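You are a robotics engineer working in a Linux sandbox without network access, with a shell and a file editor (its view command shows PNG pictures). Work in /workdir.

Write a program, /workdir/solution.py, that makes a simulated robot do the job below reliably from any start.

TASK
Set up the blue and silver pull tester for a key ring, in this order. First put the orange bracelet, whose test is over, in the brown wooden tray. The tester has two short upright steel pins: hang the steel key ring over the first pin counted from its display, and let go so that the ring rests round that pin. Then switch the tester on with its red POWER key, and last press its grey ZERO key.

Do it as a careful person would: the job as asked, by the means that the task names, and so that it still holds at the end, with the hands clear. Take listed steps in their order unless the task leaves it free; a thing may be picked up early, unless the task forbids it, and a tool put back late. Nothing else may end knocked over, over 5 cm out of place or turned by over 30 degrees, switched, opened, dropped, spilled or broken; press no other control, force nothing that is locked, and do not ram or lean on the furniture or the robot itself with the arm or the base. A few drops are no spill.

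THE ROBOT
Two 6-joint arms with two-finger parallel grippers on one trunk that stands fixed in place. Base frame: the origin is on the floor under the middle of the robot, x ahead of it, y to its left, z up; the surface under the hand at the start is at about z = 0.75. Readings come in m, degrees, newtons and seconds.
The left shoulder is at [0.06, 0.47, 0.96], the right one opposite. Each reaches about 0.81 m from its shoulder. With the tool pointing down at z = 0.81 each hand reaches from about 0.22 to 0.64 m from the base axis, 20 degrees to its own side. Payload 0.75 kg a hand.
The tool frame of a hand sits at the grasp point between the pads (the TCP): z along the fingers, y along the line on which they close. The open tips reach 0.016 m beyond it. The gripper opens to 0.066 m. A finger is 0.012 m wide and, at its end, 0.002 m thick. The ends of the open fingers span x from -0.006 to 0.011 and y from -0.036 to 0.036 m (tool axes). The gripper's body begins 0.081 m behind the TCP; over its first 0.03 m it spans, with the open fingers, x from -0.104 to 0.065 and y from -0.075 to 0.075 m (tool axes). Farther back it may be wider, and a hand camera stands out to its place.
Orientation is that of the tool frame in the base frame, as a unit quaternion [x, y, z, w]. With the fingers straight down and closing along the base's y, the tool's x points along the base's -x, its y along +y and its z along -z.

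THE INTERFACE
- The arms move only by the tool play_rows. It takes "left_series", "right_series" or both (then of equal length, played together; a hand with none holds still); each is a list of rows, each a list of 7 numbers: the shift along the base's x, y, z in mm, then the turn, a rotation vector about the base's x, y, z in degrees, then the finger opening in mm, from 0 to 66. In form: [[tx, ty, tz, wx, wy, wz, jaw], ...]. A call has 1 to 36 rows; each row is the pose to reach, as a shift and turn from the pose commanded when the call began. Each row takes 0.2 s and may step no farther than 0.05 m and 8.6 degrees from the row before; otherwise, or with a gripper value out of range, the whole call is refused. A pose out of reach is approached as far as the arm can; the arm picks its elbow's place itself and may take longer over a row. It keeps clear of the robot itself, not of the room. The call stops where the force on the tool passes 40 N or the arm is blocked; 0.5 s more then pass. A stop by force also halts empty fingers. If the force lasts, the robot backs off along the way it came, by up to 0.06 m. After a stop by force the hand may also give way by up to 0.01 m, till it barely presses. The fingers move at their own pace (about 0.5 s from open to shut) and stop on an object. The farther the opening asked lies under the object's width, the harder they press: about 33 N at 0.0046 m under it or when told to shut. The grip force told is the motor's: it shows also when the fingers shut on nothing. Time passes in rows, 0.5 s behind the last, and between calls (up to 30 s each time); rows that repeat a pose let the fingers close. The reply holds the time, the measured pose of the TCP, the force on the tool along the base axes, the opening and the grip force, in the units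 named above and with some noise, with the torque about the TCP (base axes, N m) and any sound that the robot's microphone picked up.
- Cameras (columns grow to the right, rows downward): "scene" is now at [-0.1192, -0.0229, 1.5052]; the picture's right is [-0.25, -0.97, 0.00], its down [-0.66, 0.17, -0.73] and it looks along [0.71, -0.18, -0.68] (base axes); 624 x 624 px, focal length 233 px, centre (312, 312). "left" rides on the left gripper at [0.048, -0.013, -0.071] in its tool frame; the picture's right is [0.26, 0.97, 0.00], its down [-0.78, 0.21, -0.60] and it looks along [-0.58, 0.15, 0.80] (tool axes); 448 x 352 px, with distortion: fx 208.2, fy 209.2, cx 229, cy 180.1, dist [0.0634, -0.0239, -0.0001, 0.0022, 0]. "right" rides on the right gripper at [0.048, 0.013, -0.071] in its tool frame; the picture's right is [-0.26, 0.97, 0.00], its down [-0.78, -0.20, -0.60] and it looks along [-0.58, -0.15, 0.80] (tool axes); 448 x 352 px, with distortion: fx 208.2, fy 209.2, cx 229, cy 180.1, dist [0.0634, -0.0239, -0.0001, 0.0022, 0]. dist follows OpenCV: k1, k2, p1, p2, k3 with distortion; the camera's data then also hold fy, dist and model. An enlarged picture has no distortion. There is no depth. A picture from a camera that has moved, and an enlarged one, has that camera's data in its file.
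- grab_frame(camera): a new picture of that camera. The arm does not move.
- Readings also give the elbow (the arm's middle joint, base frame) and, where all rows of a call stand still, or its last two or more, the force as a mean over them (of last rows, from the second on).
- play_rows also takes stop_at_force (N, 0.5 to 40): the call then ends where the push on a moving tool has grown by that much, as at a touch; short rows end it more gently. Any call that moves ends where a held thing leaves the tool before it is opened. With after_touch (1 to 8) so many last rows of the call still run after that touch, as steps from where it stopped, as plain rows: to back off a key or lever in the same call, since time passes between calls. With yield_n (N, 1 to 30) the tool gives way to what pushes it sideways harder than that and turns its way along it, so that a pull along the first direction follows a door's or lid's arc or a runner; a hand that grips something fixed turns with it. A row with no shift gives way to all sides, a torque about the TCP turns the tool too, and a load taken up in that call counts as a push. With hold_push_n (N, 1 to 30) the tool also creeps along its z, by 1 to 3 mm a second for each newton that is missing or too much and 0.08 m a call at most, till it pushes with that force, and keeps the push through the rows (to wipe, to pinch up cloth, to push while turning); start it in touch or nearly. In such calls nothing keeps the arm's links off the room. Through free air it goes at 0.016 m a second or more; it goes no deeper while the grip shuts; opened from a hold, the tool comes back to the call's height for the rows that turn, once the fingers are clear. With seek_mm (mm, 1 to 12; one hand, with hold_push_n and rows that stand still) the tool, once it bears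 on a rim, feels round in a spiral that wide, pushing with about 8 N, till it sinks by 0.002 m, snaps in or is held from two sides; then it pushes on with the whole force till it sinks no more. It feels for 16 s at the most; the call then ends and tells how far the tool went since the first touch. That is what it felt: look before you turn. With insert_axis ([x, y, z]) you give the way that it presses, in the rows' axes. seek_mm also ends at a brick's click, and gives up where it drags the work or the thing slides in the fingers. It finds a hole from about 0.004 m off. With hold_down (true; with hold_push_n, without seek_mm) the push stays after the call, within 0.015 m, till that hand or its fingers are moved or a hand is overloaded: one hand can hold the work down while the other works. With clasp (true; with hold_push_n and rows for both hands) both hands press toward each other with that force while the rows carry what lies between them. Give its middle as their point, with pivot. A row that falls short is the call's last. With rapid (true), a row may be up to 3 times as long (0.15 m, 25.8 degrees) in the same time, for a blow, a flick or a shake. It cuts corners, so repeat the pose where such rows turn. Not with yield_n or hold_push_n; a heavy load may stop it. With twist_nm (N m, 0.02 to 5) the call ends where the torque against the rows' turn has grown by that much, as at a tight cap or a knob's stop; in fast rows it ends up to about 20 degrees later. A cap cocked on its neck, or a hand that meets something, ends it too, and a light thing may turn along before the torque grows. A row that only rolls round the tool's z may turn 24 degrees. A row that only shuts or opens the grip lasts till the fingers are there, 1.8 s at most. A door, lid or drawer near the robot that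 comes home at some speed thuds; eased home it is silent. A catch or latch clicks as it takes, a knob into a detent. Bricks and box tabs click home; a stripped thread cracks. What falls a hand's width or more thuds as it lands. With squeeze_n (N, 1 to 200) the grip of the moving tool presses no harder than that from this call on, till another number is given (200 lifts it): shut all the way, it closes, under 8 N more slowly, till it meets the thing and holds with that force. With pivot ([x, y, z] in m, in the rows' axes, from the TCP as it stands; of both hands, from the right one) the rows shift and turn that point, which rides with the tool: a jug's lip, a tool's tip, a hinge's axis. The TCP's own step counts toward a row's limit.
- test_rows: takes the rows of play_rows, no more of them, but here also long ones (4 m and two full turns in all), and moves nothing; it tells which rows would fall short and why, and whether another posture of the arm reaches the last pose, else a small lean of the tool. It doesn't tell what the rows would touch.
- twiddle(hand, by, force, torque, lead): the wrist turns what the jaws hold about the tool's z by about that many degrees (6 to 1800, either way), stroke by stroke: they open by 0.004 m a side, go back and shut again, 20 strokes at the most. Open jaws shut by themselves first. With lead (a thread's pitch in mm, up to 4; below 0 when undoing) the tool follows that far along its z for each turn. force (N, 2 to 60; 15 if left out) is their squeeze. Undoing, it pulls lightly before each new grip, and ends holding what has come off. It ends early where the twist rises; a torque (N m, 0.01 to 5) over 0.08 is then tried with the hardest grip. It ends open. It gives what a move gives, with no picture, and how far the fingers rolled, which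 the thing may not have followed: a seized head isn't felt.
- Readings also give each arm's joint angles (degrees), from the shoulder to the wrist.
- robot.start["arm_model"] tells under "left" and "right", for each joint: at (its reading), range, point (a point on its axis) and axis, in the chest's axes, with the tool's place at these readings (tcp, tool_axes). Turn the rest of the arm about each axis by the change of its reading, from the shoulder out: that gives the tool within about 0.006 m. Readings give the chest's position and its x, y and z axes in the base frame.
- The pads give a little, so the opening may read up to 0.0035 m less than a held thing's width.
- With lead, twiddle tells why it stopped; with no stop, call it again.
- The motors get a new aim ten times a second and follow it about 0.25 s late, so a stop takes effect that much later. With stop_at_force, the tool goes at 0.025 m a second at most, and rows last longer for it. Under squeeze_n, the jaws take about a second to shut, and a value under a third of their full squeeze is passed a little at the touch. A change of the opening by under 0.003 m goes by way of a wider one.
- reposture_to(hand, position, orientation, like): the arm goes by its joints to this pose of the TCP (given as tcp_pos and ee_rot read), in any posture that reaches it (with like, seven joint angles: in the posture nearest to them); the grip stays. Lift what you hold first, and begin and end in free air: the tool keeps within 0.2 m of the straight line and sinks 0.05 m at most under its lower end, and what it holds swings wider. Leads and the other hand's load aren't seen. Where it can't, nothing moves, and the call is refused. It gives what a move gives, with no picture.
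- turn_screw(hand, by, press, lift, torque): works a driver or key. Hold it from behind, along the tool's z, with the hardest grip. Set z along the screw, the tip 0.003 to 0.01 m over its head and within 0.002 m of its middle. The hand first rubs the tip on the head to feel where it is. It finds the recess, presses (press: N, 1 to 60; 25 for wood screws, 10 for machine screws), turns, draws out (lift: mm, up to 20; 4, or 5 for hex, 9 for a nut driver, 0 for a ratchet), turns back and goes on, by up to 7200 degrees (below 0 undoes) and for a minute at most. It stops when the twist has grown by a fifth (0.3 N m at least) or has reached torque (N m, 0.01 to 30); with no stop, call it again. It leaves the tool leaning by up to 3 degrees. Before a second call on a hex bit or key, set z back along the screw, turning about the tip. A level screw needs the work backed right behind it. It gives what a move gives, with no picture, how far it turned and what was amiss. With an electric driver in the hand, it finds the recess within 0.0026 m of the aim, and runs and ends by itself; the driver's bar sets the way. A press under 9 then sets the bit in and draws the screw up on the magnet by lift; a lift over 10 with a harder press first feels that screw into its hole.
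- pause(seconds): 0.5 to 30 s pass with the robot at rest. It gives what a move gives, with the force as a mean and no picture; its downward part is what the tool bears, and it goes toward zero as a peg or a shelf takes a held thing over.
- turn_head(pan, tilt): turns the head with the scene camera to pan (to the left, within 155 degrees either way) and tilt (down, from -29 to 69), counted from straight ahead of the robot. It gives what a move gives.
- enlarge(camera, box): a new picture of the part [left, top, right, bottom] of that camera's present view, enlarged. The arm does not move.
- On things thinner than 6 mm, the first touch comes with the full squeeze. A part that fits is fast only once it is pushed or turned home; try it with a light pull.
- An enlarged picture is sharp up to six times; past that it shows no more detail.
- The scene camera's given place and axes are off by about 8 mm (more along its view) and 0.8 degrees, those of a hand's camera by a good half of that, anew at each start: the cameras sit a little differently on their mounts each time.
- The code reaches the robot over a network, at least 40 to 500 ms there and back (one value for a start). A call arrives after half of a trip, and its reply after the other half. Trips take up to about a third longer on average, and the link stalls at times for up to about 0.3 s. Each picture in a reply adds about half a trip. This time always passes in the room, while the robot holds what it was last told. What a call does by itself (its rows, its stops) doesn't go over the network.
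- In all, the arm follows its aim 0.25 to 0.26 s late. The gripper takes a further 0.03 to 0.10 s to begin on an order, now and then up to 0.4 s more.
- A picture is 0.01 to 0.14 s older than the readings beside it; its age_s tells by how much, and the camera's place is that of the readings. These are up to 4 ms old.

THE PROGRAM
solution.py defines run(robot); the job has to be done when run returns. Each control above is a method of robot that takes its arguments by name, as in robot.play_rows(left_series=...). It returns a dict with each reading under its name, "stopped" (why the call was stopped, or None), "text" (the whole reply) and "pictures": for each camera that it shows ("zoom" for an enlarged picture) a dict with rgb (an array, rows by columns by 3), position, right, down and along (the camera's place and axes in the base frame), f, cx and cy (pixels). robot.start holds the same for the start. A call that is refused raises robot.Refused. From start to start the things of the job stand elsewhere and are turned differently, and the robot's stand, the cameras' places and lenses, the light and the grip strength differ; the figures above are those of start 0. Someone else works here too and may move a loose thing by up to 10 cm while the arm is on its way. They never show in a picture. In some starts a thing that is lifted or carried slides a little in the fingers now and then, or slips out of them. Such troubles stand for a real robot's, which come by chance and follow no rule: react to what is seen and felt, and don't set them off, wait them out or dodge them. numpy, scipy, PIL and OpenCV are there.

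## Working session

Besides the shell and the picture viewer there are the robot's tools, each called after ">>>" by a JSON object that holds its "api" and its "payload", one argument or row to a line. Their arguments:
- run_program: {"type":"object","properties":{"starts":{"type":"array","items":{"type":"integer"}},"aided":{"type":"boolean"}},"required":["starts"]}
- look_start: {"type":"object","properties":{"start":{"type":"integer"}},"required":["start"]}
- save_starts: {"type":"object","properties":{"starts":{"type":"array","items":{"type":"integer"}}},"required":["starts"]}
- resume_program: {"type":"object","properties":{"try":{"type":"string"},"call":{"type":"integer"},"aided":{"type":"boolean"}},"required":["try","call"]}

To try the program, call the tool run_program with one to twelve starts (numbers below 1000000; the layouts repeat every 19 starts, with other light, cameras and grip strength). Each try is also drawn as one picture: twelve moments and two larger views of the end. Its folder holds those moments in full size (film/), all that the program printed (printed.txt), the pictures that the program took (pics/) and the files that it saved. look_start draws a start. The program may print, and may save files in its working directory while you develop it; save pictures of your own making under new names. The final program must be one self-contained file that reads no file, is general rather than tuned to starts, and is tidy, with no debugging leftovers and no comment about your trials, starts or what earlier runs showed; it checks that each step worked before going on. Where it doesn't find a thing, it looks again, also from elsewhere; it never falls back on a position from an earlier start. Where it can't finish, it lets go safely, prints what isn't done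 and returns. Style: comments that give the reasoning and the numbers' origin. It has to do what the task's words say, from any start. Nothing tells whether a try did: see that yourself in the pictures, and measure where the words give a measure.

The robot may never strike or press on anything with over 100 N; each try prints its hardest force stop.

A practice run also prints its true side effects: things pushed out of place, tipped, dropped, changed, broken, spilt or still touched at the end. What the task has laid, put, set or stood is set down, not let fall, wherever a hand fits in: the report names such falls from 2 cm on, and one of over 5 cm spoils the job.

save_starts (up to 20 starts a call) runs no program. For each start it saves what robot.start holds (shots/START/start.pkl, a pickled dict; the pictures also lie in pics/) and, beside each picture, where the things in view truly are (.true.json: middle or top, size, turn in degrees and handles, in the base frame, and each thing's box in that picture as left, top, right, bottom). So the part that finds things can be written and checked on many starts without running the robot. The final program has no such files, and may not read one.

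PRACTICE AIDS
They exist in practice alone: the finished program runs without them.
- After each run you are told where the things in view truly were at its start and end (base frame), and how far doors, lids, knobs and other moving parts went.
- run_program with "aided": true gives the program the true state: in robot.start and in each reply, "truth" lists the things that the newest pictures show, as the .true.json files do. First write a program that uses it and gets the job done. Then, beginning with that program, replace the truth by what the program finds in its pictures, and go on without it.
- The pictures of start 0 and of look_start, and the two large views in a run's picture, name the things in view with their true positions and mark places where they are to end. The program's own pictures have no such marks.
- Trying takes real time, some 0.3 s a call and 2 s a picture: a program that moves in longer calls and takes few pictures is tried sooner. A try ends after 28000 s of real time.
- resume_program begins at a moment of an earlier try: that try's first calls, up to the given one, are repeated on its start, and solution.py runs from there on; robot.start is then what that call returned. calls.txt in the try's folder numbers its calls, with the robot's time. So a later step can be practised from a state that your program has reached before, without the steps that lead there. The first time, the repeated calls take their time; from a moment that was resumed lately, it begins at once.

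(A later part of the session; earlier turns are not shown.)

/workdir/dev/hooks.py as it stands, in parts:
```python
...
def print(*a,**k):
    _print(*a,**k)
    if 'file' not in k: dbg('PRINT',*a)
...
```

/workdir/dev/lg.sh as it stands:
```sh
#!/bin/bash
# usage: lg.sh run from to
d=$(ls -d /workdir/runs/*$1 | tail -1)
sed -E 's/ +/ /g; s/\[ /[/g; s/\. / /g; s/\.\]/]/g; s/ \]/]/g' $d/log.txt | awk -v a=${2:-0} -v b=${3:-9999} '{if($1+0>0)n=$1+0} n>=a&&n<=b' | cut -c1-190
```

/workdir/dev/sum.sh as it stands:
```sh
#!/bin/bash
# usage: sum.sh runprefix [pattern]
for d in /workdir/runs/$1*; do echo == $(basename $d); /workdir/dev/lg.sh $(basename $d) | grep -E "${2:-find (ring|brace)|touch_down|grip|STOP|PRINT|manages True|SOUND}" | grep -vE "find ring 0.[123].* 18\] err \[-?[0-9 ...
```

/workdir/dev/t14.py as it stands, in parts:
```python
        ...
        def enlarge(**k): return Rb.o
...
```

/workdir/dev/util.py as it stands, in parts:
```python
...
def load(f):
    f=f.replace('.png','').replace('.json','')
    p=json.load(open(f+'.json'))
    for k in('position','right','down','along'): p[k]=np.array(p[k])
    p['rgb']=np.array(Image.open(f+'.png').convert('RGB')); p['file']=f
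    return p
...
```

>>> {"api": "run_program", "payload": {
  "starts": [3,5,7],
  "aided": true
}}

```text
start 3: the program ran to its end; ended at 592 s after 502 calls; force stops 0; side effects: none; picture: runs/014_start3/film.png
truly, at the start (base frame, m): orange bracelet middle [0.32, -0.182, 0.759], turned -26.0 degrees; wooden tray top [0.715, -0.28, 0.754], turned -90.0 degrees; large key ring middle [0.234, 0.084, 0.752], turned -8.0 degrees; tester pins top [0.525, 0.08, 0.768], turned -90.0 degrees; tester power key middle [0.501, 0.202, 0.798], slid to -0.0 (shut 0.0, open 0.002); tester zero key middle [0.501, 0.17, 0.798], slid to -0.0 (shut 0.0, open 0.002); counter clear key middle [0.506, -0.164, 0.787], slid to -0.0 (shut 0.0, open 0.002); counter add key middle [0.506, -0.196, 0.787], slid to -0.0 (shut 0.0, open 0.002); tester slide middle [0.525, -0.003, 0.789], slid to -0.0 (shut 0.0, open 0.045); tally counter middle [0.52, -0.18, 0.767], turned -90.0 degrees; black buckle middle [0.528, -0.316, 0.754], turned -20.0 degrees; fuser plunger middle [0.6, 0.33, 0.886], slid to -0.0 (shut 0.0, open 0.022); jig slider middle [0.685, 0.0, 0.783], slid to 0.0 (shut 0.0, open 0.08); blue zip pull middle [0.485, 0.388, 0.754], turned -85.0 degrees; tan zip pull middle [0.64, -0.287, 0.759], turned -96.0 degrees
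truly, at the end (base frame, m): orange bracelet middle [0.32, -0.182, 0.759], turned -26.0 degrees; wooden tray top [0.715, -0.28, 0.754], turned -90.0 degrees; large key ring middle [0.378, 0.128, 0.752], turned 88.0 degrees; tester pins top [0.525, 0.08, 0.768], turned -90.0 degrees; tester power key middle [0.501, 0.202, 0.798], slid to -0.0 (shut 0.0, open 0.002); tester zero key middle [0.501, 0.17, 0.798], slid to -0.0 (shut 0.0, open 0.002); tester slide middle [0.525, -0.003, 0.789], slid to -0.0 (shut 0.0, open 0.045); blue zip pull middle [0.485, 0.388, 0.754], turned -85.0 degrees; fuser plunger middle [0.6, 0.33, 0.886], slid to -0.0 (shut 0.0, open 0.022); counter clear key middle [0.506, -0.164, 0.787], slid to -0.0 (shut 0.0, open 0.002); bracelet jig middle [0.685, 0.02, 0.784], turned -90.0 degrees; jig slider middle [0.685, 0.0, 0.783], slid to 0.0 (shut 0.0, open 0.08); cord end fuser middle [0.6, 0.4, 0.813], turned -90.0 degrees; tally counter middle [0.52, -0.18, 0.767], turned -90.0 degrees; counter add key middle [0.506, -0.196, 0.787], slid to -0.0 (shut 0.0, open 0.002); length of olive paracord middle [0.478, -0.643, 0.752]
truly, parts that move: tester power key slides from 0 (shut) to 2 (open) mm: -0 at the start, -0 to -0 on the way, -0 at the end; tester zero key slides from 0 (shut) to 2 (open) mm: -0 at the start, -0 to -0 on the way, -0 at the end; counter clear key slides from 0 (shut) to 2 (open) mm: -0 at the start, -0 to -0 on the way, -0 at the end; counter add key slides from 0 (shut) to 2 (open) mm: -0 at the start, -0 to -0 on the way, -0 at the end; tester slide slides from 0 (shut) to 45 (open) mm: -0 at the start, -0 to -0 on the way, -0 at the end; fuser plunger slides from 0 (shut) to 22 (open) mm: -0 at the start, -0 to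 -0 on the way, -0 at the end; jig slider slides from 0 (shut) to 80 (open) mm: 0 at the start, 0 to 0 on the way, 0 at the end; fuser power key slides from 0 (shut) to 2 (open) mm: -0 at the start, -0 to -0 on the way, -0 at the end

start 5: the program ran to its end; ended at 291 s after 235 calls; force stops 1, the hardest at 40 N; side effects: none; picture: runs/014_start5/film.png
truly, at the start (base frame, m): orange bracelet middle [0.253, -0.06, 0.759], turned 58.0 degrees; wooden tray top [0.715, -0.28, 0.754], turned -90.0 degrees; large key ring middle [0.359, 0.139, 0.752], turned 175.0 degrees; tester pins top [0.525, 0.08, 0.768], turned -90.0 degrees; tester power key middle [0.501, 0.202, 0.798], slid to -0.0 (shut 0.0, open 0.002); tester zero key middle [0.501, 0.17, 0.798], slid to -0.0 (shut 0.0, open 0.002); fuser plunger middle [0.6, 0.33, 0.886], slid to -0.0 (shut 0.0, open 0.022); counter clear key middle [0.506, -0.164, 0.787], slid to -0.0 (shut 0.0, open 0.002); counter add key middle [0.506, -0.196, 0.787], slid to -0.0 (shut 0.0, open 0.002); blue zip pull middle [0.485, 0.388, 0.754], turned -85.0 degrees; tester slide middle [0.525, -0.003, 0.789], slid to -0.0 (shut 0.0, open 0.045); tally counter middle [0.52, -0.18, 0.767], turned -90.0 degrees; cord end fuser middle [0.6, 0.4, 0.813], turned -90.0 degrees; fuser power key middle [0.57, 0.475, 0.792], slid to -0.0 (shut 0.0, open 0.002); black buckle middle [0.528, -0.316, 0.754], turned -20.0 degrees; bracelet jig middle [0.685, 0.02, 0.784], turned -90.0 degrees
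truly, at the end (base frame, m): orange bracelet middle [0.253, -0.06, 0.759], turned 58.0 degrees; wooden tray top [0.715, -0.28, 0.754], turned -90.0 degrees; large key ring middle [0.416, 0.168, 0.752], turned -171.0 degrees; tester pins top [0.525, 0.08, 0.768], turned -90.0 degrees; tester power key middle [0.501, 0.202, 0.798], slid to -0.0 (shut 0.0, open 0.002); tester zero key middle [0.501, 0.17, 0.798], slid to -0.0 (shut 0.0, open 0.002); tester slide middle [0.525, -0.003, 0.789], slid to -0.0 (shut 0.0, open 0.045); blue zip pull middle [0.485, 0.388, 0.754], turned -85.0 degrees; fuser plunger middle [0.6, 0.33, 0.886], slid to -0.0 (shut 0.0, open 0.022); counter clear key middle [0.506, -0.164, 0.787], slid to -0.0 (shut 0.0, open 0.002); bracelet jig middle [0.685, 0.02, 0.784], turned -90.0 degrees; cord end fuser middle [0.6, 0.4, 0.813], turned -90.0 degrees; jig slider middle [0.685, 0.0, 0.783], slid to 0.0 (shut 0.0, open 0.08); tally counter middle [0.52, -0.18, 0.767], turned -90.0 degrees; counter add key middle [0.506, -0.196, 0.787], slid to -0.0 (shut 0.0, open 0.002); length of olive paracord middle [0.478, -0.643, 0.752]
truly, parts that move: tester power key slides from 0 (shut) to 2 (open) mm: -0 at the start, -0 to -0 on the way, -0 at the end; tester zero key slides from 0 (shut) to 2 (open) mm: -0 at the start, -0 to -0 on the way, -0 at the end; fuser plunger slides from 0 (shut) to 22 (open) mm: -0 at the start, -0 to -0 on the way, -0 at the end; counter clear key slides from 0 (shut) to 2 (open) mm: -0 at the start, -0 to -0 on the way, -0 at the end; counter add key slides from 0 (shut) to 2 (open) mm: -0 at the start, -0 to -0 on the way, -0 at the end; tester slide slides from 0 (shut) to 45 (open) mm: -0 at the start, -0 to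 -0 on the way, -0 at the end; fuser power key slides from 0 (shut) to 2 (open) mm: -0 at the start, -0 to -0 on the way, -0 at the end; jig slider slides from 0 (shut) to 80 (open) mm: 0 at the start, 0 to 0 on the way, 0 at the end

start 7: the program ran to its end; ended at 519 s after 407 calls; force stops 0; side effects: none; picture: runs/014_start7/film.png
truly, at the start (base frame, m): orange bracelet middle [0.339, -0.03, 0.759], turned -120.0 degrees; wooden tray top [0.665, -0.28, 0.754], turned -90.0 degrees; large key ring middle [0.277, 0.223, 0.752], turned -4.0 degrees; tester pins top [0.475, 0.08, 0.768], turned -90.0 degrees; tester power key middle [0.451, 0.202, 0.798], slid to -0.0 (shut 0.0, open 0.002); tester zero key middle [0.451, 0.17, 0.798], slid to -0.0 (shut 0.0, open 0.002); counter clear key middle [0.456, -0.164, 0.787], slid to -0.0 (shut 0.0, open 0.002); fuser plunger middle [0.55, 0.33, 0.886], slid to -0.0 (shut 0.0, open 0.022); tester slide middle [0.475, -0.003, 0.789], slid to -0.0 (shut 0.0, open 0.045); counter add key middle [0.456, -0.196, 0.787], slid to -0.0 (shut 0.0, open 0.002); tally counter middle [0.47, -0.18, 0.767], turned -90.0 degrees; blue zip pull middle [0.435, 0.388, 0.754], turned -85.0 degrees; cord end fuser middle [0.55, 0.4, 0.813], turned -90.0 degrees; fuser power key middle [0.52, 0.475, 0.792], slid to -0.0 (shut 0.0, open 0.002); black buckle middle [0.478, -0.316, 0.754], turned -20.0 degrees; black buckle tongue middle [0.472, -0.332, 0.754], turned -20.0 degrees
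truly, at the end (base frame, m): orange bracelet middle [0.339, -0.03, 0.759], turned -120.0 degrees; wooden tray top [0.665, -0.28, 0.754], turned -90.0 degrees; large key ring middle [0.329, 0.129, 0.752], turned -3.0 degrees; tester pins top [0.475, 0.08, 0.768], turned -90.0 degrees; tester power key middle [0.451, 0.202, 0.798], slid to -0.0 (shut 0.0, open 0.002); tester zero key middle [0.451, 0.17, 0.798], slid to -0.0 (shut 0.0, open 0.002); tester slide middle [0.475, -0.003, 0.789], slid to -0.0 (shut 0.0, open 0.045); blue zip pull middle [0.435, 0.388, 0.754], turned -85.0 degrees; fuser plunger middle [0.55, 0.33, 0.886], slid to -0.0 (shut 0.0, open 0.022); bracelet jig middle [0.635, 0.02, 0.784], turned -90.0 degrees; counter clear key middle [0.456, -0.164, 0.787], slid to -0.0 (shut 0.0, open 0.002); jig slider middle [0.635, 0.0, 0.783], slid to 0.0 (shut 0.0, open 0.08); cord end fuser middle [0.55, 0.4, 0.813], turned -90.0 degrees; tally counter middle [0.47, -0.18, 0.767], turned -90.0 degrees; length of olive paracord middle [0.428, -0.643, 0.752]; length of olive paracord middle [0.416, -0.663, 0.752]
truly, parts that move: tester power key slides from 0 (shut) to 2 (open) mm: -0 at the start, -0 to -0 on the way, -0 at the end; tester zero key slides from 0 (shut) to 2 (open) mm: -0 at the start, -0 to -0 on the way, -0 at the end; counter clear key slides from 0 (shut) to 2 (open) mm: -0 at the start, -0 to -0 on the way, -0 at the end; fuser plunger slides from 0 (shut) to 22 (open) mm: -0 at the start, -0 to -0 on the way, -0 at the end; tester slide slides from 0 (shut) to 45 (open) mm: -0 at the start, -0 to -0 on the way, -0 at the end; counter add key slides from 0 (shut) to 2 (open) mm: -0 at the start, -0 to -0 on the way, -0 at the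 end; fuser power key slides from 0 (shut) to 2 (open) mm: -0 at the start, -0 to -0 on the way, -0 at the end; jig slider slides from 0 (shut) to 80 (open) mm: 0 at the start, 0 to 0 on the way, 0 at the end
```

```bash
cd /workdir && dev/sum.sh 014 "RES|grip \(0|STOP" | cut -c1-130
```

```text
== 014_start3
37 grip (0,) w 28.9 [223.4 78.7 2.7] Fz 8.4 obj [-8 3.6 -0.7] tilt 1
RES 4 -6 w 28.9 obj [-8.2 2.8 -1.2] tilt 1 -> obj [-7.5 1.7 -1.2] tilt 1
91 grip (0,) w 0.0 [368 136.6 18] Fz -7.9 obj [-1.8 0.7 -16] tilt 0
RES 4 -3.5 FAIL the fingers missed the ring
130 grip (0,) w 28.5 [366.8 140.2 3.1] Fz 8.5 obj [4.2 0.8 -1.1] tilt 1
 STOPPED 135 stopped in row 5 (left hand): the held thing left the tool; the commanded pose is now the measured one
RES 4 -1 FAIL stopped in row 5 (left hand): the held thing left the tool; the commanded pose i
175 grip (0,) w 28.7 [408.7 142.8 3.7] Fz 8.0 obj [4.8 0.7 -1.7] tilt 0
 STOPPED 176 stopped in row 3 (left hand): the held thing left the tool; the commanded pose is now the measured one
RES 4 1.5 FAIL stopped in row 3 (left hand): the held thing left the tool; the commanded pose i
211 grip (0,) w 30.6 [406.9 137.1 3.4] Fz 6.3 obj [-4.5 0.7 -1.4] tilt 0
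RES 8 -6 w 30.5 obj [-5 1.3 -1.7] tilt 0 -> obj [-3.7 1.4 -1.3] tilt 0
250 grip (0,) w 30.4 [372.7 131.6 3.5] Fz 7.6 obj [-0.7 0.6 -1.5] tilt 0
RES 8 -3.5 w 30.4 obj [-0.7 1.8 -1.4] tilt 0 -> obj [-1.2 0.6 -1.6] tilt 1
279 grip (0,) w 30.2 [371.6 132.6 3.2] Fz 6.8 obj [0.6 1.3 -1.2] tilt 0
RES 8 -1 w 30.2 obj [0.7 1.2 -1.5] tilt 1 -> obj [0.1 0.6 -1.7] tilt 0
320 grip (0,) w 26.2 [367.8 134.9 3.9] Fz 9.1 obj [5.8 0.3 -1.9] tilt 0
RES 8 1.5 FAIL the left hand has lost its load
365 grip (0,) w 28.2 [370.1 123.6 3.2] Fz 7.9 obj [-9.1 1.2 -1.2] tilt 3
RES 14 -6 w 28.2 obj [-9.5 1.7 -1.5] tilt 3 -> obj [-8.4 1.6 -0.3] tilt 3
405 grip (0,) w 28.1 [368.6 136.2 3.2] Fz 6.0 obj [-1 0.8 -1.2] tilt 0
RES 14 -3.5 w 28.1 obj [-1.5 1.8 -1.7] tilt 1 -> obj [-1.6 1.1 -2] tilt 0
448 grip (0,) w 28.2 [371 132 3.3] Fz 6.6 obj [0.8 0.7 -1.3] tilt 0
RES 14 -1 w 28.2 obj [-0.5 1.4 -2.1] tilt 0 -> obj [0.7 0.5 -1.7] tilt 0
488 grip (0,) w 28.2 [369.2 132.5 3.2] Fz 5.8 obj [4.3 0.3 -1.2] tilt 0
RES 14 1.5 w 28.2 obj [3.9 1.1 -1.4] tilt 0 -> obj [4.8 0.7 -1.8] tilt 1
== 014_start5
38 grip (0,) w 28.6 [367 117.8 2.4] Fz 7.1 obj [-5.1 1.2 -0.4] tilt 0
RES 4 -6 w 28.4 obj [-3.6 1.1 -0.6] tilt 0 -> obj [-4.2 1.5 -1.3] tilt 1
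81 grip (0,) w 28.4 [389.4 117.5 2.3] Fz 5.1 obj [-4.2 1.5 -0.3] tilt 0
RES 4 -3.5 w 28.4 obj [-3.7 2.1 -0.9] tilt 0 -> obj [-4.5 1.5 -0.8] tilt 0
125 grip (0,) w 28.7 [385 124.2 2.2] Fz 6.9 obj [-0.2 1.5 -0.2] tilt 0
RES 4 -1 w 28.7 obj [0.2 1.5 -0.4] tilt 1 -> obj [-0.2 1.8 -0.3] tilt 1
167 grip (0,) w 27.4 [383.4 123.4 2.2] Fz 7.4 obj [4.3 1.6 -0.2] tilt 0
RES 4 1.5 FAIL the left hand has lost its load
214 grip (0,) w 28.4 [385.2 111.6 2.5] Fz 5.9 obj [-6.2 1.4 -0.5] tilt 1
 STOPPED 219 stopped in row 4 (left hand): the held thing left the tool; the commanded pose is now the measured one
RES 8 -6 FAIL stopped in row 4 (left hand): the held thing left the tool; the commanded pose i
 STOPPED 233 stopped in row 1 (left hand): the force on the tool passed its limit at 40 N (the readings are from after t
== 014_start7
26 grip (0,) w 28.6 [274.7 212 3.8] Fz 2.8 obj [-5.6 0.6 -0.8] tilt 0
RES 4 -6 w 28.6 obj [-5.3 1.3 -2] tilt 1 -> obj [-5.3 1.2 -2.3] tilt 1
63 grip (0,) w 28.3 [321.4 125.7 4.5] Fz 3.3 obj [-5.4 1.8 -2.5] tilt 0
RES 4 -3.5 w 28.3 obj [-5.2 1 -3.4] tilt 1 -> obj [-5.4 0.8 -2.9] tilt 1
93 grip (0,) w 37.0 [319.6 131.4 3.3] Fz 9.4 obj [-0 2.8 -1.3] tilt 0
RES 4 -1 FAIL the fingers missed the ring
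124 grip (0,) w 28.8 [321.9 135.3 3.5] Fz 4.6 obj [2.6 1.5 -1.5] tilt 0
RES 4 1.5 w 28.8 obj [3.3 0.7 -1.7] tilt 0 -> obj [2.5 1.4 -2.1] tilt 0
152 grip (0,) w 28.6 [320.6 121.3 3.4] Fz 8.8 obj [-4.9 1.3 -1.4] tilt 0
RES 8 -6 w 28.6 obj [-4.5 1.3 -2.3] tilt 0 -> obj [-5 1.2 -1.9] tilt 1
191 grip (0,) w 28.6 [316.1 131.3 3.2] Fz 10.1 obj [-1.6 1.7 -1.2] tilt 0
RES 8 -3.5 w 28.6 obj [-1.2 1.6 -1.7] tilt 1 -> obj [-1.5 1.3 -1.8] tilt 1
231 grip (0,) w 28.6 [321.9 129.5 4.2] Fz 2.5 obj [-1.6 1 -2.2] tilt 0
RES 8 -1 w 28.6 obj [-1.2 1.6 -2.4] tilt 1 -> obj [-0.8 1.4 -2.9] tilt 1
269 grip (0,) w 28.3 [319.5 128.7 3.4] Fz 6.9 obj [2.8 0.8 -1.4] tilt 0
RES 8 1.5 w 28.3 obj [3 1.2 -2.4] tilt 0 -> obj [3.1 1.2 -2.1] tilt 1
297 grip (0,) w 28.2 [324.2 116.2 3.8] Fz 6.3 obj [-7 1.4 -1.8] tilt 0
RES 14 -6 w 28.2 obj [-6.4 1.8 -2.7] tilt 1 -> obj [-6.4 1.2 -2] tilt 0
335 grip (0,) w 28.3 [316.1 132.1 3.4] Fz 15.0 obj [-1.7 1.8 -1.4] tilt 1
RES 14 -3.5 w 28.2 obj [-1.5 1.6 -1.5] tilt 0 -> obj [-0.9 1.3 -1.9] tilt 1
364 grip (0,) w 28.3 [319.5 126.8 3.4] Fz 5.5 obj [-1.2 1.2 -1.4] tilt 0
RES 14 -1 w 28.3 obj [-1.4 0.6 -2.3] tilt 0 -> obj [-1.9 1.8 -2] tilt 1
392 grip (0,) w 28.2 [321.3 129.3 3.5] Fz 3.9 obj [1.6 1.4 -1.5] tilt 0
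RES 14 1.5 w 28.2 obj [2.1 1 -2] tilt 1 -> obj [1.2 1.4 -1.6] tilt 1
```

```bash
cd /workdir && dev/lg.sh 014_start5 212 236 | cut -c1-150; dev/lg.sh 014_start3 55 91 | grep -E "find|touch|grip"
```

```text
212 push -3.0 [386.5 114.1 2.3] Fz 6.7 obj [-5.5 2 -0.3] tilt 0
212 touch_down 0.3 [386.5 114.1 2.3]
213 find ring 0.74 [383.9 120.2 0.5] err [-2.4 0.3] rel [-0.5 0.5]
214 grip (0,) w 28.4 [385.2 111.6 2.5] Fz 5.9 obj [-6.2 1.4 -0.5] tilt 1
215 move l [385.9 114.6 40] err [-0.6 3.9 -4.9] [0.7 0.8 0.2] Fz -10.1 w 28.4 q [45 26 110 16 26 -43] obj [-5.4 0.9 -0.1] tilt 1
216 move l [431.2 83.8 40] err [0 0.5 2.5] [-0.5 -0.2 -0.1] Fz 2.0 w 28.4 q [43 33 96 15 32 -42] obj [-5.2 1.9 -0.5] tilt 1
217 move l [431.2 83.8 40] err [0 0.2 0] [0.2 -0 0] Fz 2.7 w 28.4 q [44 33 95 14 33 -41] obj [-5.4 2 -1] tilt 1
218 move l [386.4 138.9 70] err [0.8 -2.1 -0.9] [-0 0.1 0.1] Fz -4.8 w 28.4 q [42 20 112 16 29 -45] obj [-5.1 0.9 -1.1] tilt 1
 STOPPED 219 stopped in row 4 (left hand): the held thing left the tool; the commanded pose is now the measured one
RES 8 -6 FAIL stopped in row 4 (left hand): the held thing left the tool; the commanded pose i
220 move l [387.2 127 29.8] err [-2.7 3.6 1.6] [-0 -0 0] Fz 0.0 w 0.0 q [43 25 112 19 24 -47] obj [-5.9 26.4 -29.4] tilt 0
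221 move l [387.2 127 26.4] err [3.6 -2.2 7.2] [-0.5 -0.5 -0] Fz 4.7 w 0.0 q [43 26 111 19 24 -47] obj [-13.2 22.5 -31.6] tilt 0
222 push 5.0 [391 124.6 28.6] Fz 6.5 obj [-13.4 22.4 -26.6] tilt 0
223 move l [387.2 127 23.6] err [-0.5 0.7 -0.7] [0.1 -0.1 0.2] Fz 4.5 w 0.0 q [43 27 112 19 23 -47] obj [-9.2 25.4 -20.9] tilt 0
224 move l [387.2 127 17.9] err [0.7 0.2 -0.5] [-0 -0 0.1] Fz 5.2 w 0.0 q [43 28 111 20 23 -48] obj [-10.2 24.3 -15.4] tilt 0
225 move l [387.2 127 12.4] err [0 0.6 0.2] [-0 -0.1 -0.1] Fz 5.0 w 0.0 q [43 29 112 21 22 -49] obj [-9.6 24.9 -10.6] tilt 0
226 move l [387.2 127 8.3] err [-0.1 -0.3 0] [0 0.2 -0.2] Fz 6.5 w 0.0 q [43 29 111 21 22 -50] obj [-10.7 25.1 -6.3] tilt 0
227 move l [387.2 127 5.7] err [-0.5 0.3 1.1] [-0.3 -0.1 -0.2] Fz 2.9 w 0.0 q [43 29 112 23 21 -51] obj [-9.9 25.4 -4.8] tilt 0
228 move l [387.2 127 4.8] err [0.9 -0.1 -0] [-0 0.1 0.2] Fz 4.9 w 0.0 q [43 30 111 22 21 -50] obj [-10.6 24.2 -2.7] tilt 0
229 move l [387.2 127 2.7] err [-1.1 0.1 -0.3] [0.2 -0.2 0.2] Fz 4.0 w 0.0 q [44 30 112 21 20 -49] obj [-9.3 26.1 -0.4] tilt 0
230 move l [387.2 127 0.4] err [-0.3 -0.3 1.6] [-0.1 0 0.1] Fz 8.8 w 0.0 q [43 30 112 23 20 -51] obj [-10.4 25.4 -0] tilt 0
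231 push 2.0 [387.2 126.3 2.1] Fz 13.2 obj [-11.1 25.1 -0.1] tilt 0
232 push -2.1 [387.3 126.2 2.1] Fz 9.3 obj [-11.3 25 -0.1] tilt 0
232 touch_down 0.3 [387.3 126.2 2.1]
 STOPPED 233 stopped in row 1 (left hand): the force on the tool passed its limit at 40 N (the readings are from after the stop); the commanded pose i
234 find ring 0.29 [684 363 0] err [256.5 209.2] rel [234 363]
235 find ring 0.33 [684 362 0] err [256.5 208.2] rel [0 -1]
cpu 3.4145922
58 find ring 0.92 [367.2 139.9 0] err [-0.7 1.4] rel [-3 9]
66 touch_down 1.8 [369.4 136.7 3.1]
67 find ring 0.76 [366.2 142 1.8] err [-1.8 3.5] rel [-2 2]
77 touch_down 0.2 [370.1 136.9 3.3]
78 find ring 0.76 [365.9 141.7 2] err [-2 3.2] rel [-3 1.5]
88 touch_down 0.1 [369.5 137.4 3.5]
89 find ring 0.76 [365.8 142.2 2.1] err [-2.2 3.7] rel [-2.5 1.5]
91 grip (0,) w 0.0 [368 136.6 18] Fz -7.9 obj [-1.8 0.7 -16] tilt 0
```

```bash
cd /workdir && cat > solution.py <<'E'
def run(robot):
    print(robot.start['text'][:900])
    robot.turn_head(pan=-20,tilt=42)
    r=robot.enlarge(camera="scene",box=[250,260,370,380])
    for t in r['truth']: print(t['name'],t.get('centre',t.get('top')),t.get('size'),t.get('tilt'))
    robot.grab_frame(camera="right")
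E
sed -n 48,56p runs/013_start5/calls.txt | cut -c1-150
```

```text
48 68.3 s play_rows
49 69.3 s play_rows
50 70.3 s play_rows
51 71.4 s play_rows
52 72.5 s play_rows
53 73.5 s play_rows
54 74.5 s play_rows
55 75.6 s play_rows
56 77.2 s play_rows
```

>>> {"api": "resume_program", "payload": {
  "try": "013_start5",
  "call": 54,
  "aided": true
}}

```text
start 5: the program ran to its end; ended at 76 s after 3 calls; force stops 0; side effects: band orange is still touched; picture: runs/015_start5/film.png
truly, at the start (base frame, m): orange bracelet middle [0.253, -0.06, 0.759], turned 58.0 degrees; wooden tray top [0.715, -0.28, 0.754], turned -90.0 degrees; large key ring middle [0.359, 0.139, 0.752], turned 175.0 degrees; tester pins top [0.525, 0.08, 0.768], turned -90.0 degrees; tester power key middle [0.501, 0.202, 0.798], slid to -0.0 (shut 0.0, open 0.002); tester zero key middle [0.501, 0.17, 0.798], slid to -0.0 (shut 0.0, open 0.002); fuser plunger middle [0.6, 0.33, 0.886], slid to -0.0 (shut 0.0, open 0.022); counter clear key middle [0.506, -0.164, 0.787], slid to -0.0 (shut 0.0, open 0.002); counter add key middle [0.506, -0.196, 0.787], slid to -0.0 (shut 0.0, open 0.002); blue zip pull middle [0.485, 0.388, 0.754], turned -85.0 degrees; tester slide middle [0.525, -0.003, 0.789], slid to -0.0 (shut 0.0, open 0.045); tally counter middle [0.52, -0.18, 0.767], turned -90.0 degrees; cord end fuser middle [0.6, 0.4, 0.813], turned -90.0 degrees; fuser power key middle [0.57, 0.475, 0.792], slid to -0.0 (shut 0.0, open 0.002); black buckle middle [0.528, -0.316, 0.754], turned -20.0 degrees; bracelet jig middle [0.685, 0.02, 0.784], turned -90.0 degrees
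truly, at the end (base frame, m): orange bracelet middle [0.751, -0.245, 0.774], turned -49.0 degrees; wooden tray top [0.729, -0.289, 0.754], turned -90.0 degrees; large key ring middle [0.359, 0.139, 0.752], turned 175.0 degrees; tester pins top [0.525, 0.08, 0.768], turned -90.0 degrees; tester power key middle [0.501, 0.202, 0.798], slid to -0.0 (shut 0.0, open 0.002); tester zero key middle [0.501, 0.17, 0.798], slid to -0.0 (shut 0.0, open 0.002); red zip pull middle [0.693, -0.274, 0.759], turned -82.0 degrees; wooden tray middle [0.729, -0.289, 0.761], turned -90.0 degrees; tan zip pull middle [0.654, -0.294, 0.759], turned -96.0 degrees; blue bracelet middle [0.777, -0.337, 0.764], turned -107.0 degrees; charging pad middle [0.795, -0.02, 0.755], turned -90.0 degrees; tally counter middle [0.52, -0.18, 0.767], turned -90.0 degrees; jig slider middle [0.685, 0.0, 0.783], slid to 0.0 (shut 0.0, open 0.08); counter add key middle [0.506, -0.196, 0.787], slid to -0.0 (shut 0.0, open 0.002); black buckle middle [0.528, -0.316, 0.754], turned -20.0 degrees; counter clear key middle [0.506, -0.164, 0.787], slid to -0.0 (shut 0.0, open 0.002)
truly, parts that move: tester power key slides from 0 (shut) to 2 (open) mm: -0 at the start, -0 to -0 on the way, -0 at the end; tester zero key slides from 0 (shut) to 2 (open) mm: -0 at the start, -0 to -0 on the way, -0 at the end; fuser plunger slides from 0 (shut) to 22 (open) mm: -0 at the start, -0 to -0 on the way, -0 at the end; counter clear key slides from 0 (shut) to 2 (open) mm: -0 at the start, -0 to -0 on the way, -0 at the end; counter add key slides from 0 (shut) to 2 (open) mm: -0 at the start, -0 to -0 on the way, -0 at the end; tester slide slides from 0 (shut) to 45 (open) mm: -0 at the start, -0 to -0 on the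 way, -0 at the end; fuser power key slides from 0 (shut) to 2 (open) mm: -0 at the start, -0 to -0 on the way, -0 at the end; jig slider slides from 0 (shut) to 80 (open) mm: 0 at the start, 0 to 0 on the way, 0 at the end
time_s: 74.5
left_tcp_pos: [0.3048, 0.5591, 1.0703]
left_ee_rot: [-0.002, 1.0, -0.012, -0.004]
left_force: [-0.4, -1.0, -0.6]
left_wrist_torque: [0.02, -0.02, 0.05]
left_gripper_width: 0.066
left_grasp_force: 0.0
left_joint angles: [-20.8, -18.1, 0.0, 106.9, 1.1, 92.1, -20.6]
left_elbow: [0.0259, 0.457, 1.2641]
right_tcp_pos: [0.7292, -0.2223, 0.7824]
right_ee_rot: [-0.243, 0.894, 0.105, 0.362]
right_force: [-18.1, -3.5, 14.3]
right_wrist_torque: [-0.46, 0.57, -0.03]
right_gripper_width: 0.0075
right_grasp_force: 23.2
right_joint angles: [17.7, 65.1, 0.0, 45.8, 21.1, 27.2, -27.9]
right_elbow: [0.3432, -0.38, 1.0331]
right joints allow a turn about the tool's z of: [200.0, -140.0]
chest position: [-0.0005, 0.0002, 0.9601]
chest axes: [[1.0, 0.0, 0.0003], [0.0, 1.0, -0.0001], [-0.0003, 0.0001, 1.0]]
head pan, tilt: [0.0, 51.9]
orange bracelet [0.751, -0.244, 0.774] [0.091, 0.075, 0.022] 9
wooden tray [0.729, -0.289, 0.754] [0.18, 0.2] None
large key ring [0.359, 0.139, 0.752] [0.033, 0.033, 0.004] 0
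tester pins [0.525, 0.08, 0.768] [0.1, 0.09] None
tester power key [0.501, 0.202, 0.798] None None
tester zero key [0.501, 0.17, 0.798] None None
red zip pull [0.692, -0.274, 0.759] [0.094, 0.02, 0.01] 0
wooden tray [0.729, -0.289, 0.761] [0.2, 0.22, 0.022] 0
tan zip pull [0.654, -0.294, 0.759] [0.094, 0.02, 0.01] 0
blue bracelet [0.777, -0.337, 0.764] [0.088, 0.072, 0.022] 0
charging pad [0.795, -0.02, 0.755] [0.096, 0.096, 0.011] 0
tally counter [0.52, -0.18, 0.767] [0.07, 0.06, 0.035] 0
jig slider [0.685, 0.0, 0.783] None None
counter add key [0.506, -0.196, 0.787] None None
black buckle [0.528, -0.316, 0.754] [0.024, 0.009, 0.03] 90
counter clear key [0.506, -0.164, 0.787] None None
```

```bash
cd /workdir && ls runs/015_start5/ runs/015_start5/pics runs/015_start5/film
```

```text
runs/015_start5/:
calls.txt
film
film.png
pics
printed.txt
solution.py

runs/015_start5/film:
00_0s.png
01_9s.png
02_18s.png
03_27s.png
04_32s.png
05_37s.png
06_50s.png
07_55s.png
08_63s.png
09_68s.png
10_73s.png
11_76s.png

runs/015_start5/pics:
068_zoom.json
068_zoom.png
069_right.json
069_right.png
```

View /workdir/runs/015_start5/film.png

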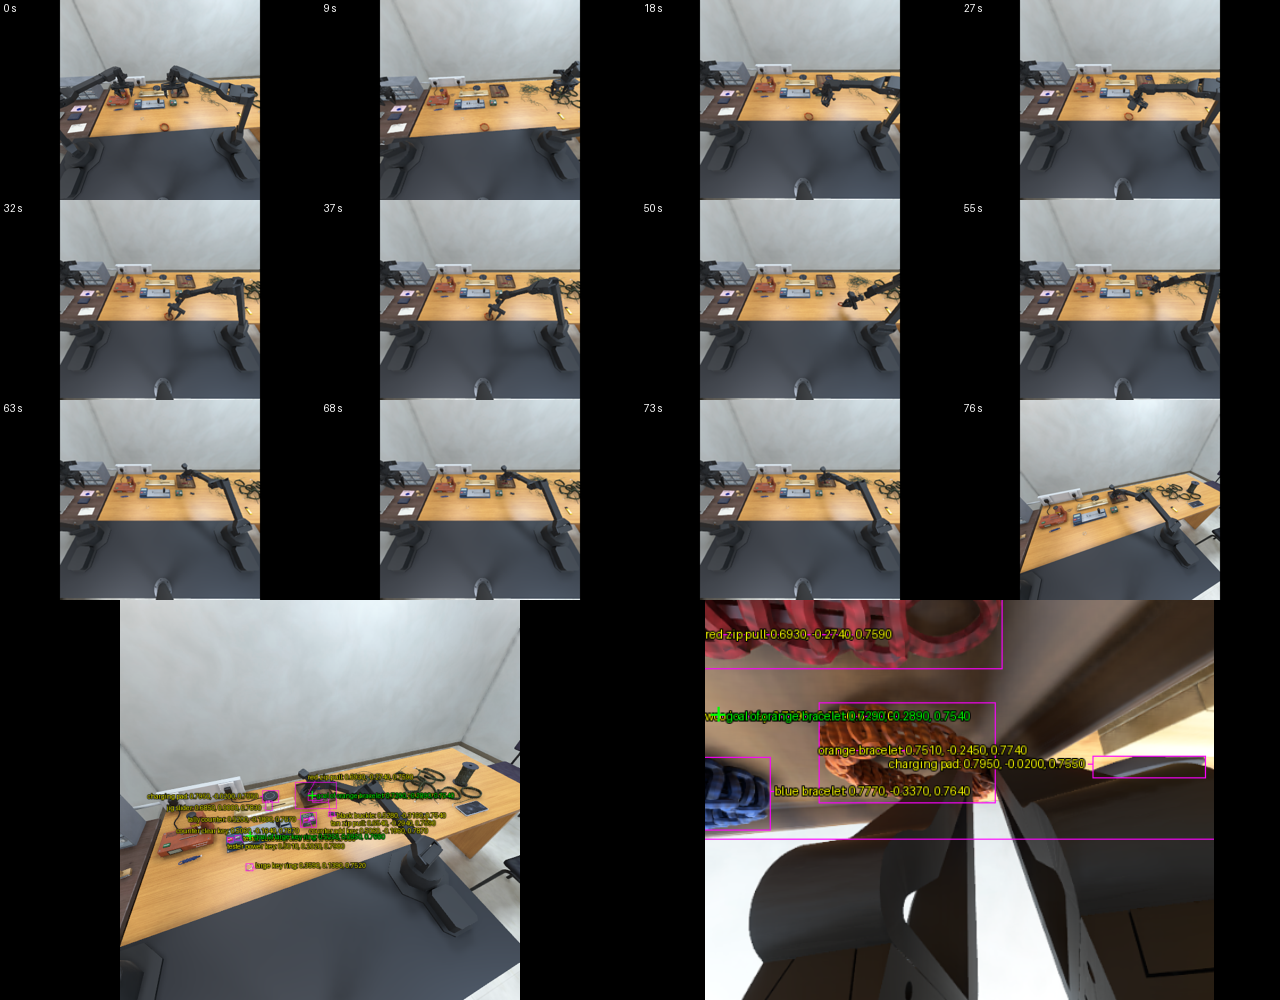

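```bash
cd /workdir && cat > dev/trk.py <<'E'
import pickle,sys,numpy as np,glob
np.set_printoptions(suppress=True,precision=0,linewidth=200)
d=sorted(glob.glob('runs/*'+sys.argv[1]))[-1]
L=pickle.load(open(d+'/rec.pkl','rb'))
side=sys.argv[4]
for i in range(int(sys.argv[2]),int(sys.argv[3])+1):
    n,k,o=L[i]
    if side+'_force' not in o: continue
    T={}
    for t in o.get('truth') or []: T.setdefault(t['name'],t)
    print(i,np.array(o[side+'_tcp_pos'])*1000-[0,0,750],'F',np.array(o[side+'_force']),*[(np.array(T[x].get('centre',T[x].get('top')))*1000-[0,0,750]) if x in T else '-' for x in sys.argv[5:]])
E
python3 dev/trk.py 013_start5 41 58 right "wooden tray" "orange bracelet" "blue bracelet" "red zip pull"; for s in 3 17; do echo $s; dev/lg.sh 013_start$s 30 60 | grep -E "touch_down"; python3 dev/trk.py 013_start$s 40 56 right "wooden tray" "orange bracelet" "blue bracelet"; done
```

```text
41 [ 536. -298.   67.] F [ -0.   1. -10.] [ 715. -280.    4.] [ 564. -307.   49.] [ 764. -330.   14.] [ 680. -267.    9.]
43 [ 728. -233.   68.] F [-26.  -8.   3.] [ 715. -280.    4.] [ 749. -256.   51.] [ 764. -330.   14.] [ 680. -267.    9.]
44 [ 728. -232.   64.] F [-18.  -6.   4.] [ 715. -280.    4.] [ 749. -255.   47.] [ 764. -330.   14.] [ 680. -267.    9.]
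45 [ 728. -232.   59.] F [-16.  -6.   6.] [ 715. -280.    4.] [ 749. -254.   42.] [ 764. -330.   14.] [ 680. -267.    9.]
46 [ 728. -232.   55.] F [-14.  -4.   7.] [ 715. -280.    4.] [ 749. -254.   38.] [ 764. -330.   14.] [ 680. -267.    9.]
47 [ 728. -232.   51.] F [-8. -2.  7.] [ 715. -280.    4.] [ 749. -254.   34.] [ 764. -330.   14.] [ 680. -267.    9.]
48 [ 728. -232.   46.] F [-10.  -3.   7.] [ 715. -280.    4.] [ 749. -254.   29.] [ 764. -330.   14.] [ 680. -267.    9.]
49 [ 728. -232.   41.] F [-23.  -5.   8.] [ 715. -280.    4.] [ 749. -254.   24.] [ 764. -330.   14.] [ 680. -267.    9.]
50 [ 730. -231.   41.] F [-17.  -4.  10.] [ 717. -279.    4.] [ 751. -253.   25.] [ 766. -329.   14.] [ 682. -267.    9.]
51 [ 728. -226.   35.] F [-7. -1.  6.] [ 728. -288.    4.] [ 750. -248.   23.] [ 775. -336.   14.] [ 691. -274.    9.]
52 [ 729. -225.   35.] F [-4. -1.  5.] [ 728. -288.    4.] [ 750. -247.   23.] [ 776. -336.   14.] [ 691. -274.    9.]
53 [ 729. -222.   33.] F [-23.  -3.  12.] [ 729. -289.    4.] [ 750. -245.   24.] [ 776. -337.   14.] [ 692. -274.    9.]
54 [ 729. -222.   32.] F [-18.  -3.  14.] [ 729. -289.    4.] [ 751. -244.   23.] [ 777. -337.   14.] [ 692. -274.    9.]
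55 [ 730. -222.   33.] F [-24.  -4.  13.] [ 729. -289.    4.] [ 751. -244.   23.] [ 777. -337.   14.] [ 693. -274.    9.]
56 [ 729. -227.   26.] F [2. 2. 8.] [ 729. -289.    4.] [ 753. -246.   14.] [ 777. -337.   14.] [ 693. -274.    9.]
57 [ 761. -222.  220.] F [ 3.  1. -8.] [ 729. -289.    4.] [ 753. -246.   14.] [ 777. -337.   14.] [ 693. -274.    9.]
58 [ 668. -250.   50.] F [22.  7. -8.] [ 729. -289.    4.] [ 753. -246.   14.] [ 777. -337.   14.] [ 693. -274.    9.]
3
30 touch_down 6.9 [283.4 -172.8 10]
52 touch_down 2.7 [730.1 -220.8 10.1]
40 [ 723. -228.   47.] F [-8. -3.  6.] [ 715. -280.    4.] [ 738. -259.   46.] [ 763. -330.   14.]
41 [ 722. -228.   40.] F [-20.  -6.   6.] [ 715. -280.    4.] [ 737. -259.   39.] [ 763. -330.   14.]
42 [ 722. -228.   38.] F [-6. -2.  6.] [ 715. -280.    4.] [ 738. -259.   37.] [ 763. -330.   14.]
43 [ 721. -228.   31.] F [-21.  -6.   8.] [ 715. -280.    4.] [ 737. -259.   30.] [ 763. -330.   14.]
44 [ 722. -227.   30.] F [-4. -2.  5.] [ 715. -280.    4.] [ 738. -259.   29.] [ 763. -330.   14.]
45 [ 721. -228.   22.] F [-24.  -7.   8.] [ 715. -280.    4.] [ 737. -259.   21.] [ 763. -330.   14.]
46 [ 722. -228.   22.] F [-17.  -5.   7.] [ 715. -280.    4.] [ 737. -259.   21.] [ 763. -330.   14.]
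47 [ 722. -227.   22.] F [-21.  -7.  10.] [ 715. -280.    4.] [ 738. -259.   21.] [ 763. -330.   14.]
48 [ 723. -227.   22.] F [-23.  -7.   9.] [ 715. -280.    4.] [ 739. -259.   21.] [ 763. -330.   14.]
49 [ 724. -227.   22.] F [-26.  -9.   9.] [ 715. -280.    4.] [ 740. -258.   21.] [ 763. -330.   14.]
50 [ 726. -226.   22.] F [-18.  -5.   9.] [ 715. -280.    4.] [ 741. -258.   21.] [ 763. -330.   14.]
51 [ 726. -226.   22.] F [-23.  -6.  12.] [ 715. -280.    4.] [ 741. -258.   21.] [ 764. -330.   14.]
52 [ 726. -226.   22.] F [-22.  -7.   9.] [ 715. -280.    4.] [ 741. -258.   21.] [ 764. -330.   14.]
53 [ 726. -228.   22.] F [-11.  -4.   0.] [ 713. -277.    4.] [ 742. -256.   14.] [ 763. -328.   14.]
54 [ 756. -216.  213.] F [ 2.  0. -8.] [ 713. -277.    4.] [ 742. -256.   14.] [ 763. -328.   14.]
55 [ 662. -246.   46.] F [24.  7. -8.] [ 713. -277.    4.] [ 742. -256.   14.] [ 763. -328.   14.]
56 [ 670. -243.  141.] F [-0. -0. -9.] [ 713. -277.    4.] [ 742. -256.   14.] [ 763. -328.   14.]
17
32 touch_down 3.3 [322 -71.9 6.6]
53 touch_down 5.0 [737.6 -217.2 12.6]
41 [ 725. -228.   56.] F [-35. -12.   4.] [ 715. -280.    4.] [ 745. -258.   55.] [ 764. -330.   14.]
42 [ 724. -227.   51.] F [-31.  -9.   6.] [ 715. -280.    4.] [ 744. -257.   50.] [ 764. -330.   14.]
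43 [ 724. -227.   46.] F [-25.  -8.   6.] [ 715. -280.    4.] [ 744. -257.   45.] [ 764. -330.   14.]
44 [ 725. -227.   40.] F [-30. -10.   6.] [ 715. -280.    4.] [ 744. -257.   39.] [ 764. -330.   14.]
45 [ 725. -227.   39.] F [-12.  -4.   5.] [ 715. -280.    4.] [ 745. -257.   38.] [ 764. -330.   14.]
46 [ 725. -226.   34.] F [-10.  -4.   5.] [ 715. -280.    4.] [ 745. -257.   33.] [ 764. -330.   14.]
47 [ 724. -227.   26.] F [-24.  -8.   6.] [ 715. -280.    4.] [ 744. -257.   25.] [ 764. -330.   14.]
48 [ 724. -227.   20.] F [-30.  -9.   6.] [ 715. -280.    4.] [ 744. -257.   19.] [ 764. -330.   14.]
49 [ 724. -226.   18.] F [-25.  -9.   6.] [ 715. -280.    4.] [ 744. -257.   17.] [ 764. -330.   14.]
50 [ 725. -226.   18.] F [-31. -10.   7.] [ 715. -280.    4.] [ 744. -257.   17.] [ 764. -330.   14.]
51 [ 725. -226.   18.] F [-20.  -6.   8.] [ 715. -280.    4.] [ 745. -257.   17.] [ 764. -330.   14.]
52 [ 726. -226.   18.] F [-31. -10.  11.] [ 715. -280.    4.] [ 746. -256.   17.] [ 764. -330.   14.]
53 [ 726. -225.   18.] F [-22.  -6.   8.] [ 715. -280.    4.] [ 746. -256.   18.] [ 764. -330.   14.]
54 [ 726. -225.   15.] F [-31.  -9.   7.] [ 715. -280.    4.] [ 746. -256.   14.] [ 764. -330.   14.]
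55 [ 762. -213.  211.] F [-2.  0. -8.] [ 715. -280.    4.] [ 746. -256.   14.] [ 764. -330.   14.]
56 [ 684. -239.   69.] F [0. 2. 4.] [ 715. -280.    4.] [ 746. -256.   14.] [ 764. -330.   14.]
```

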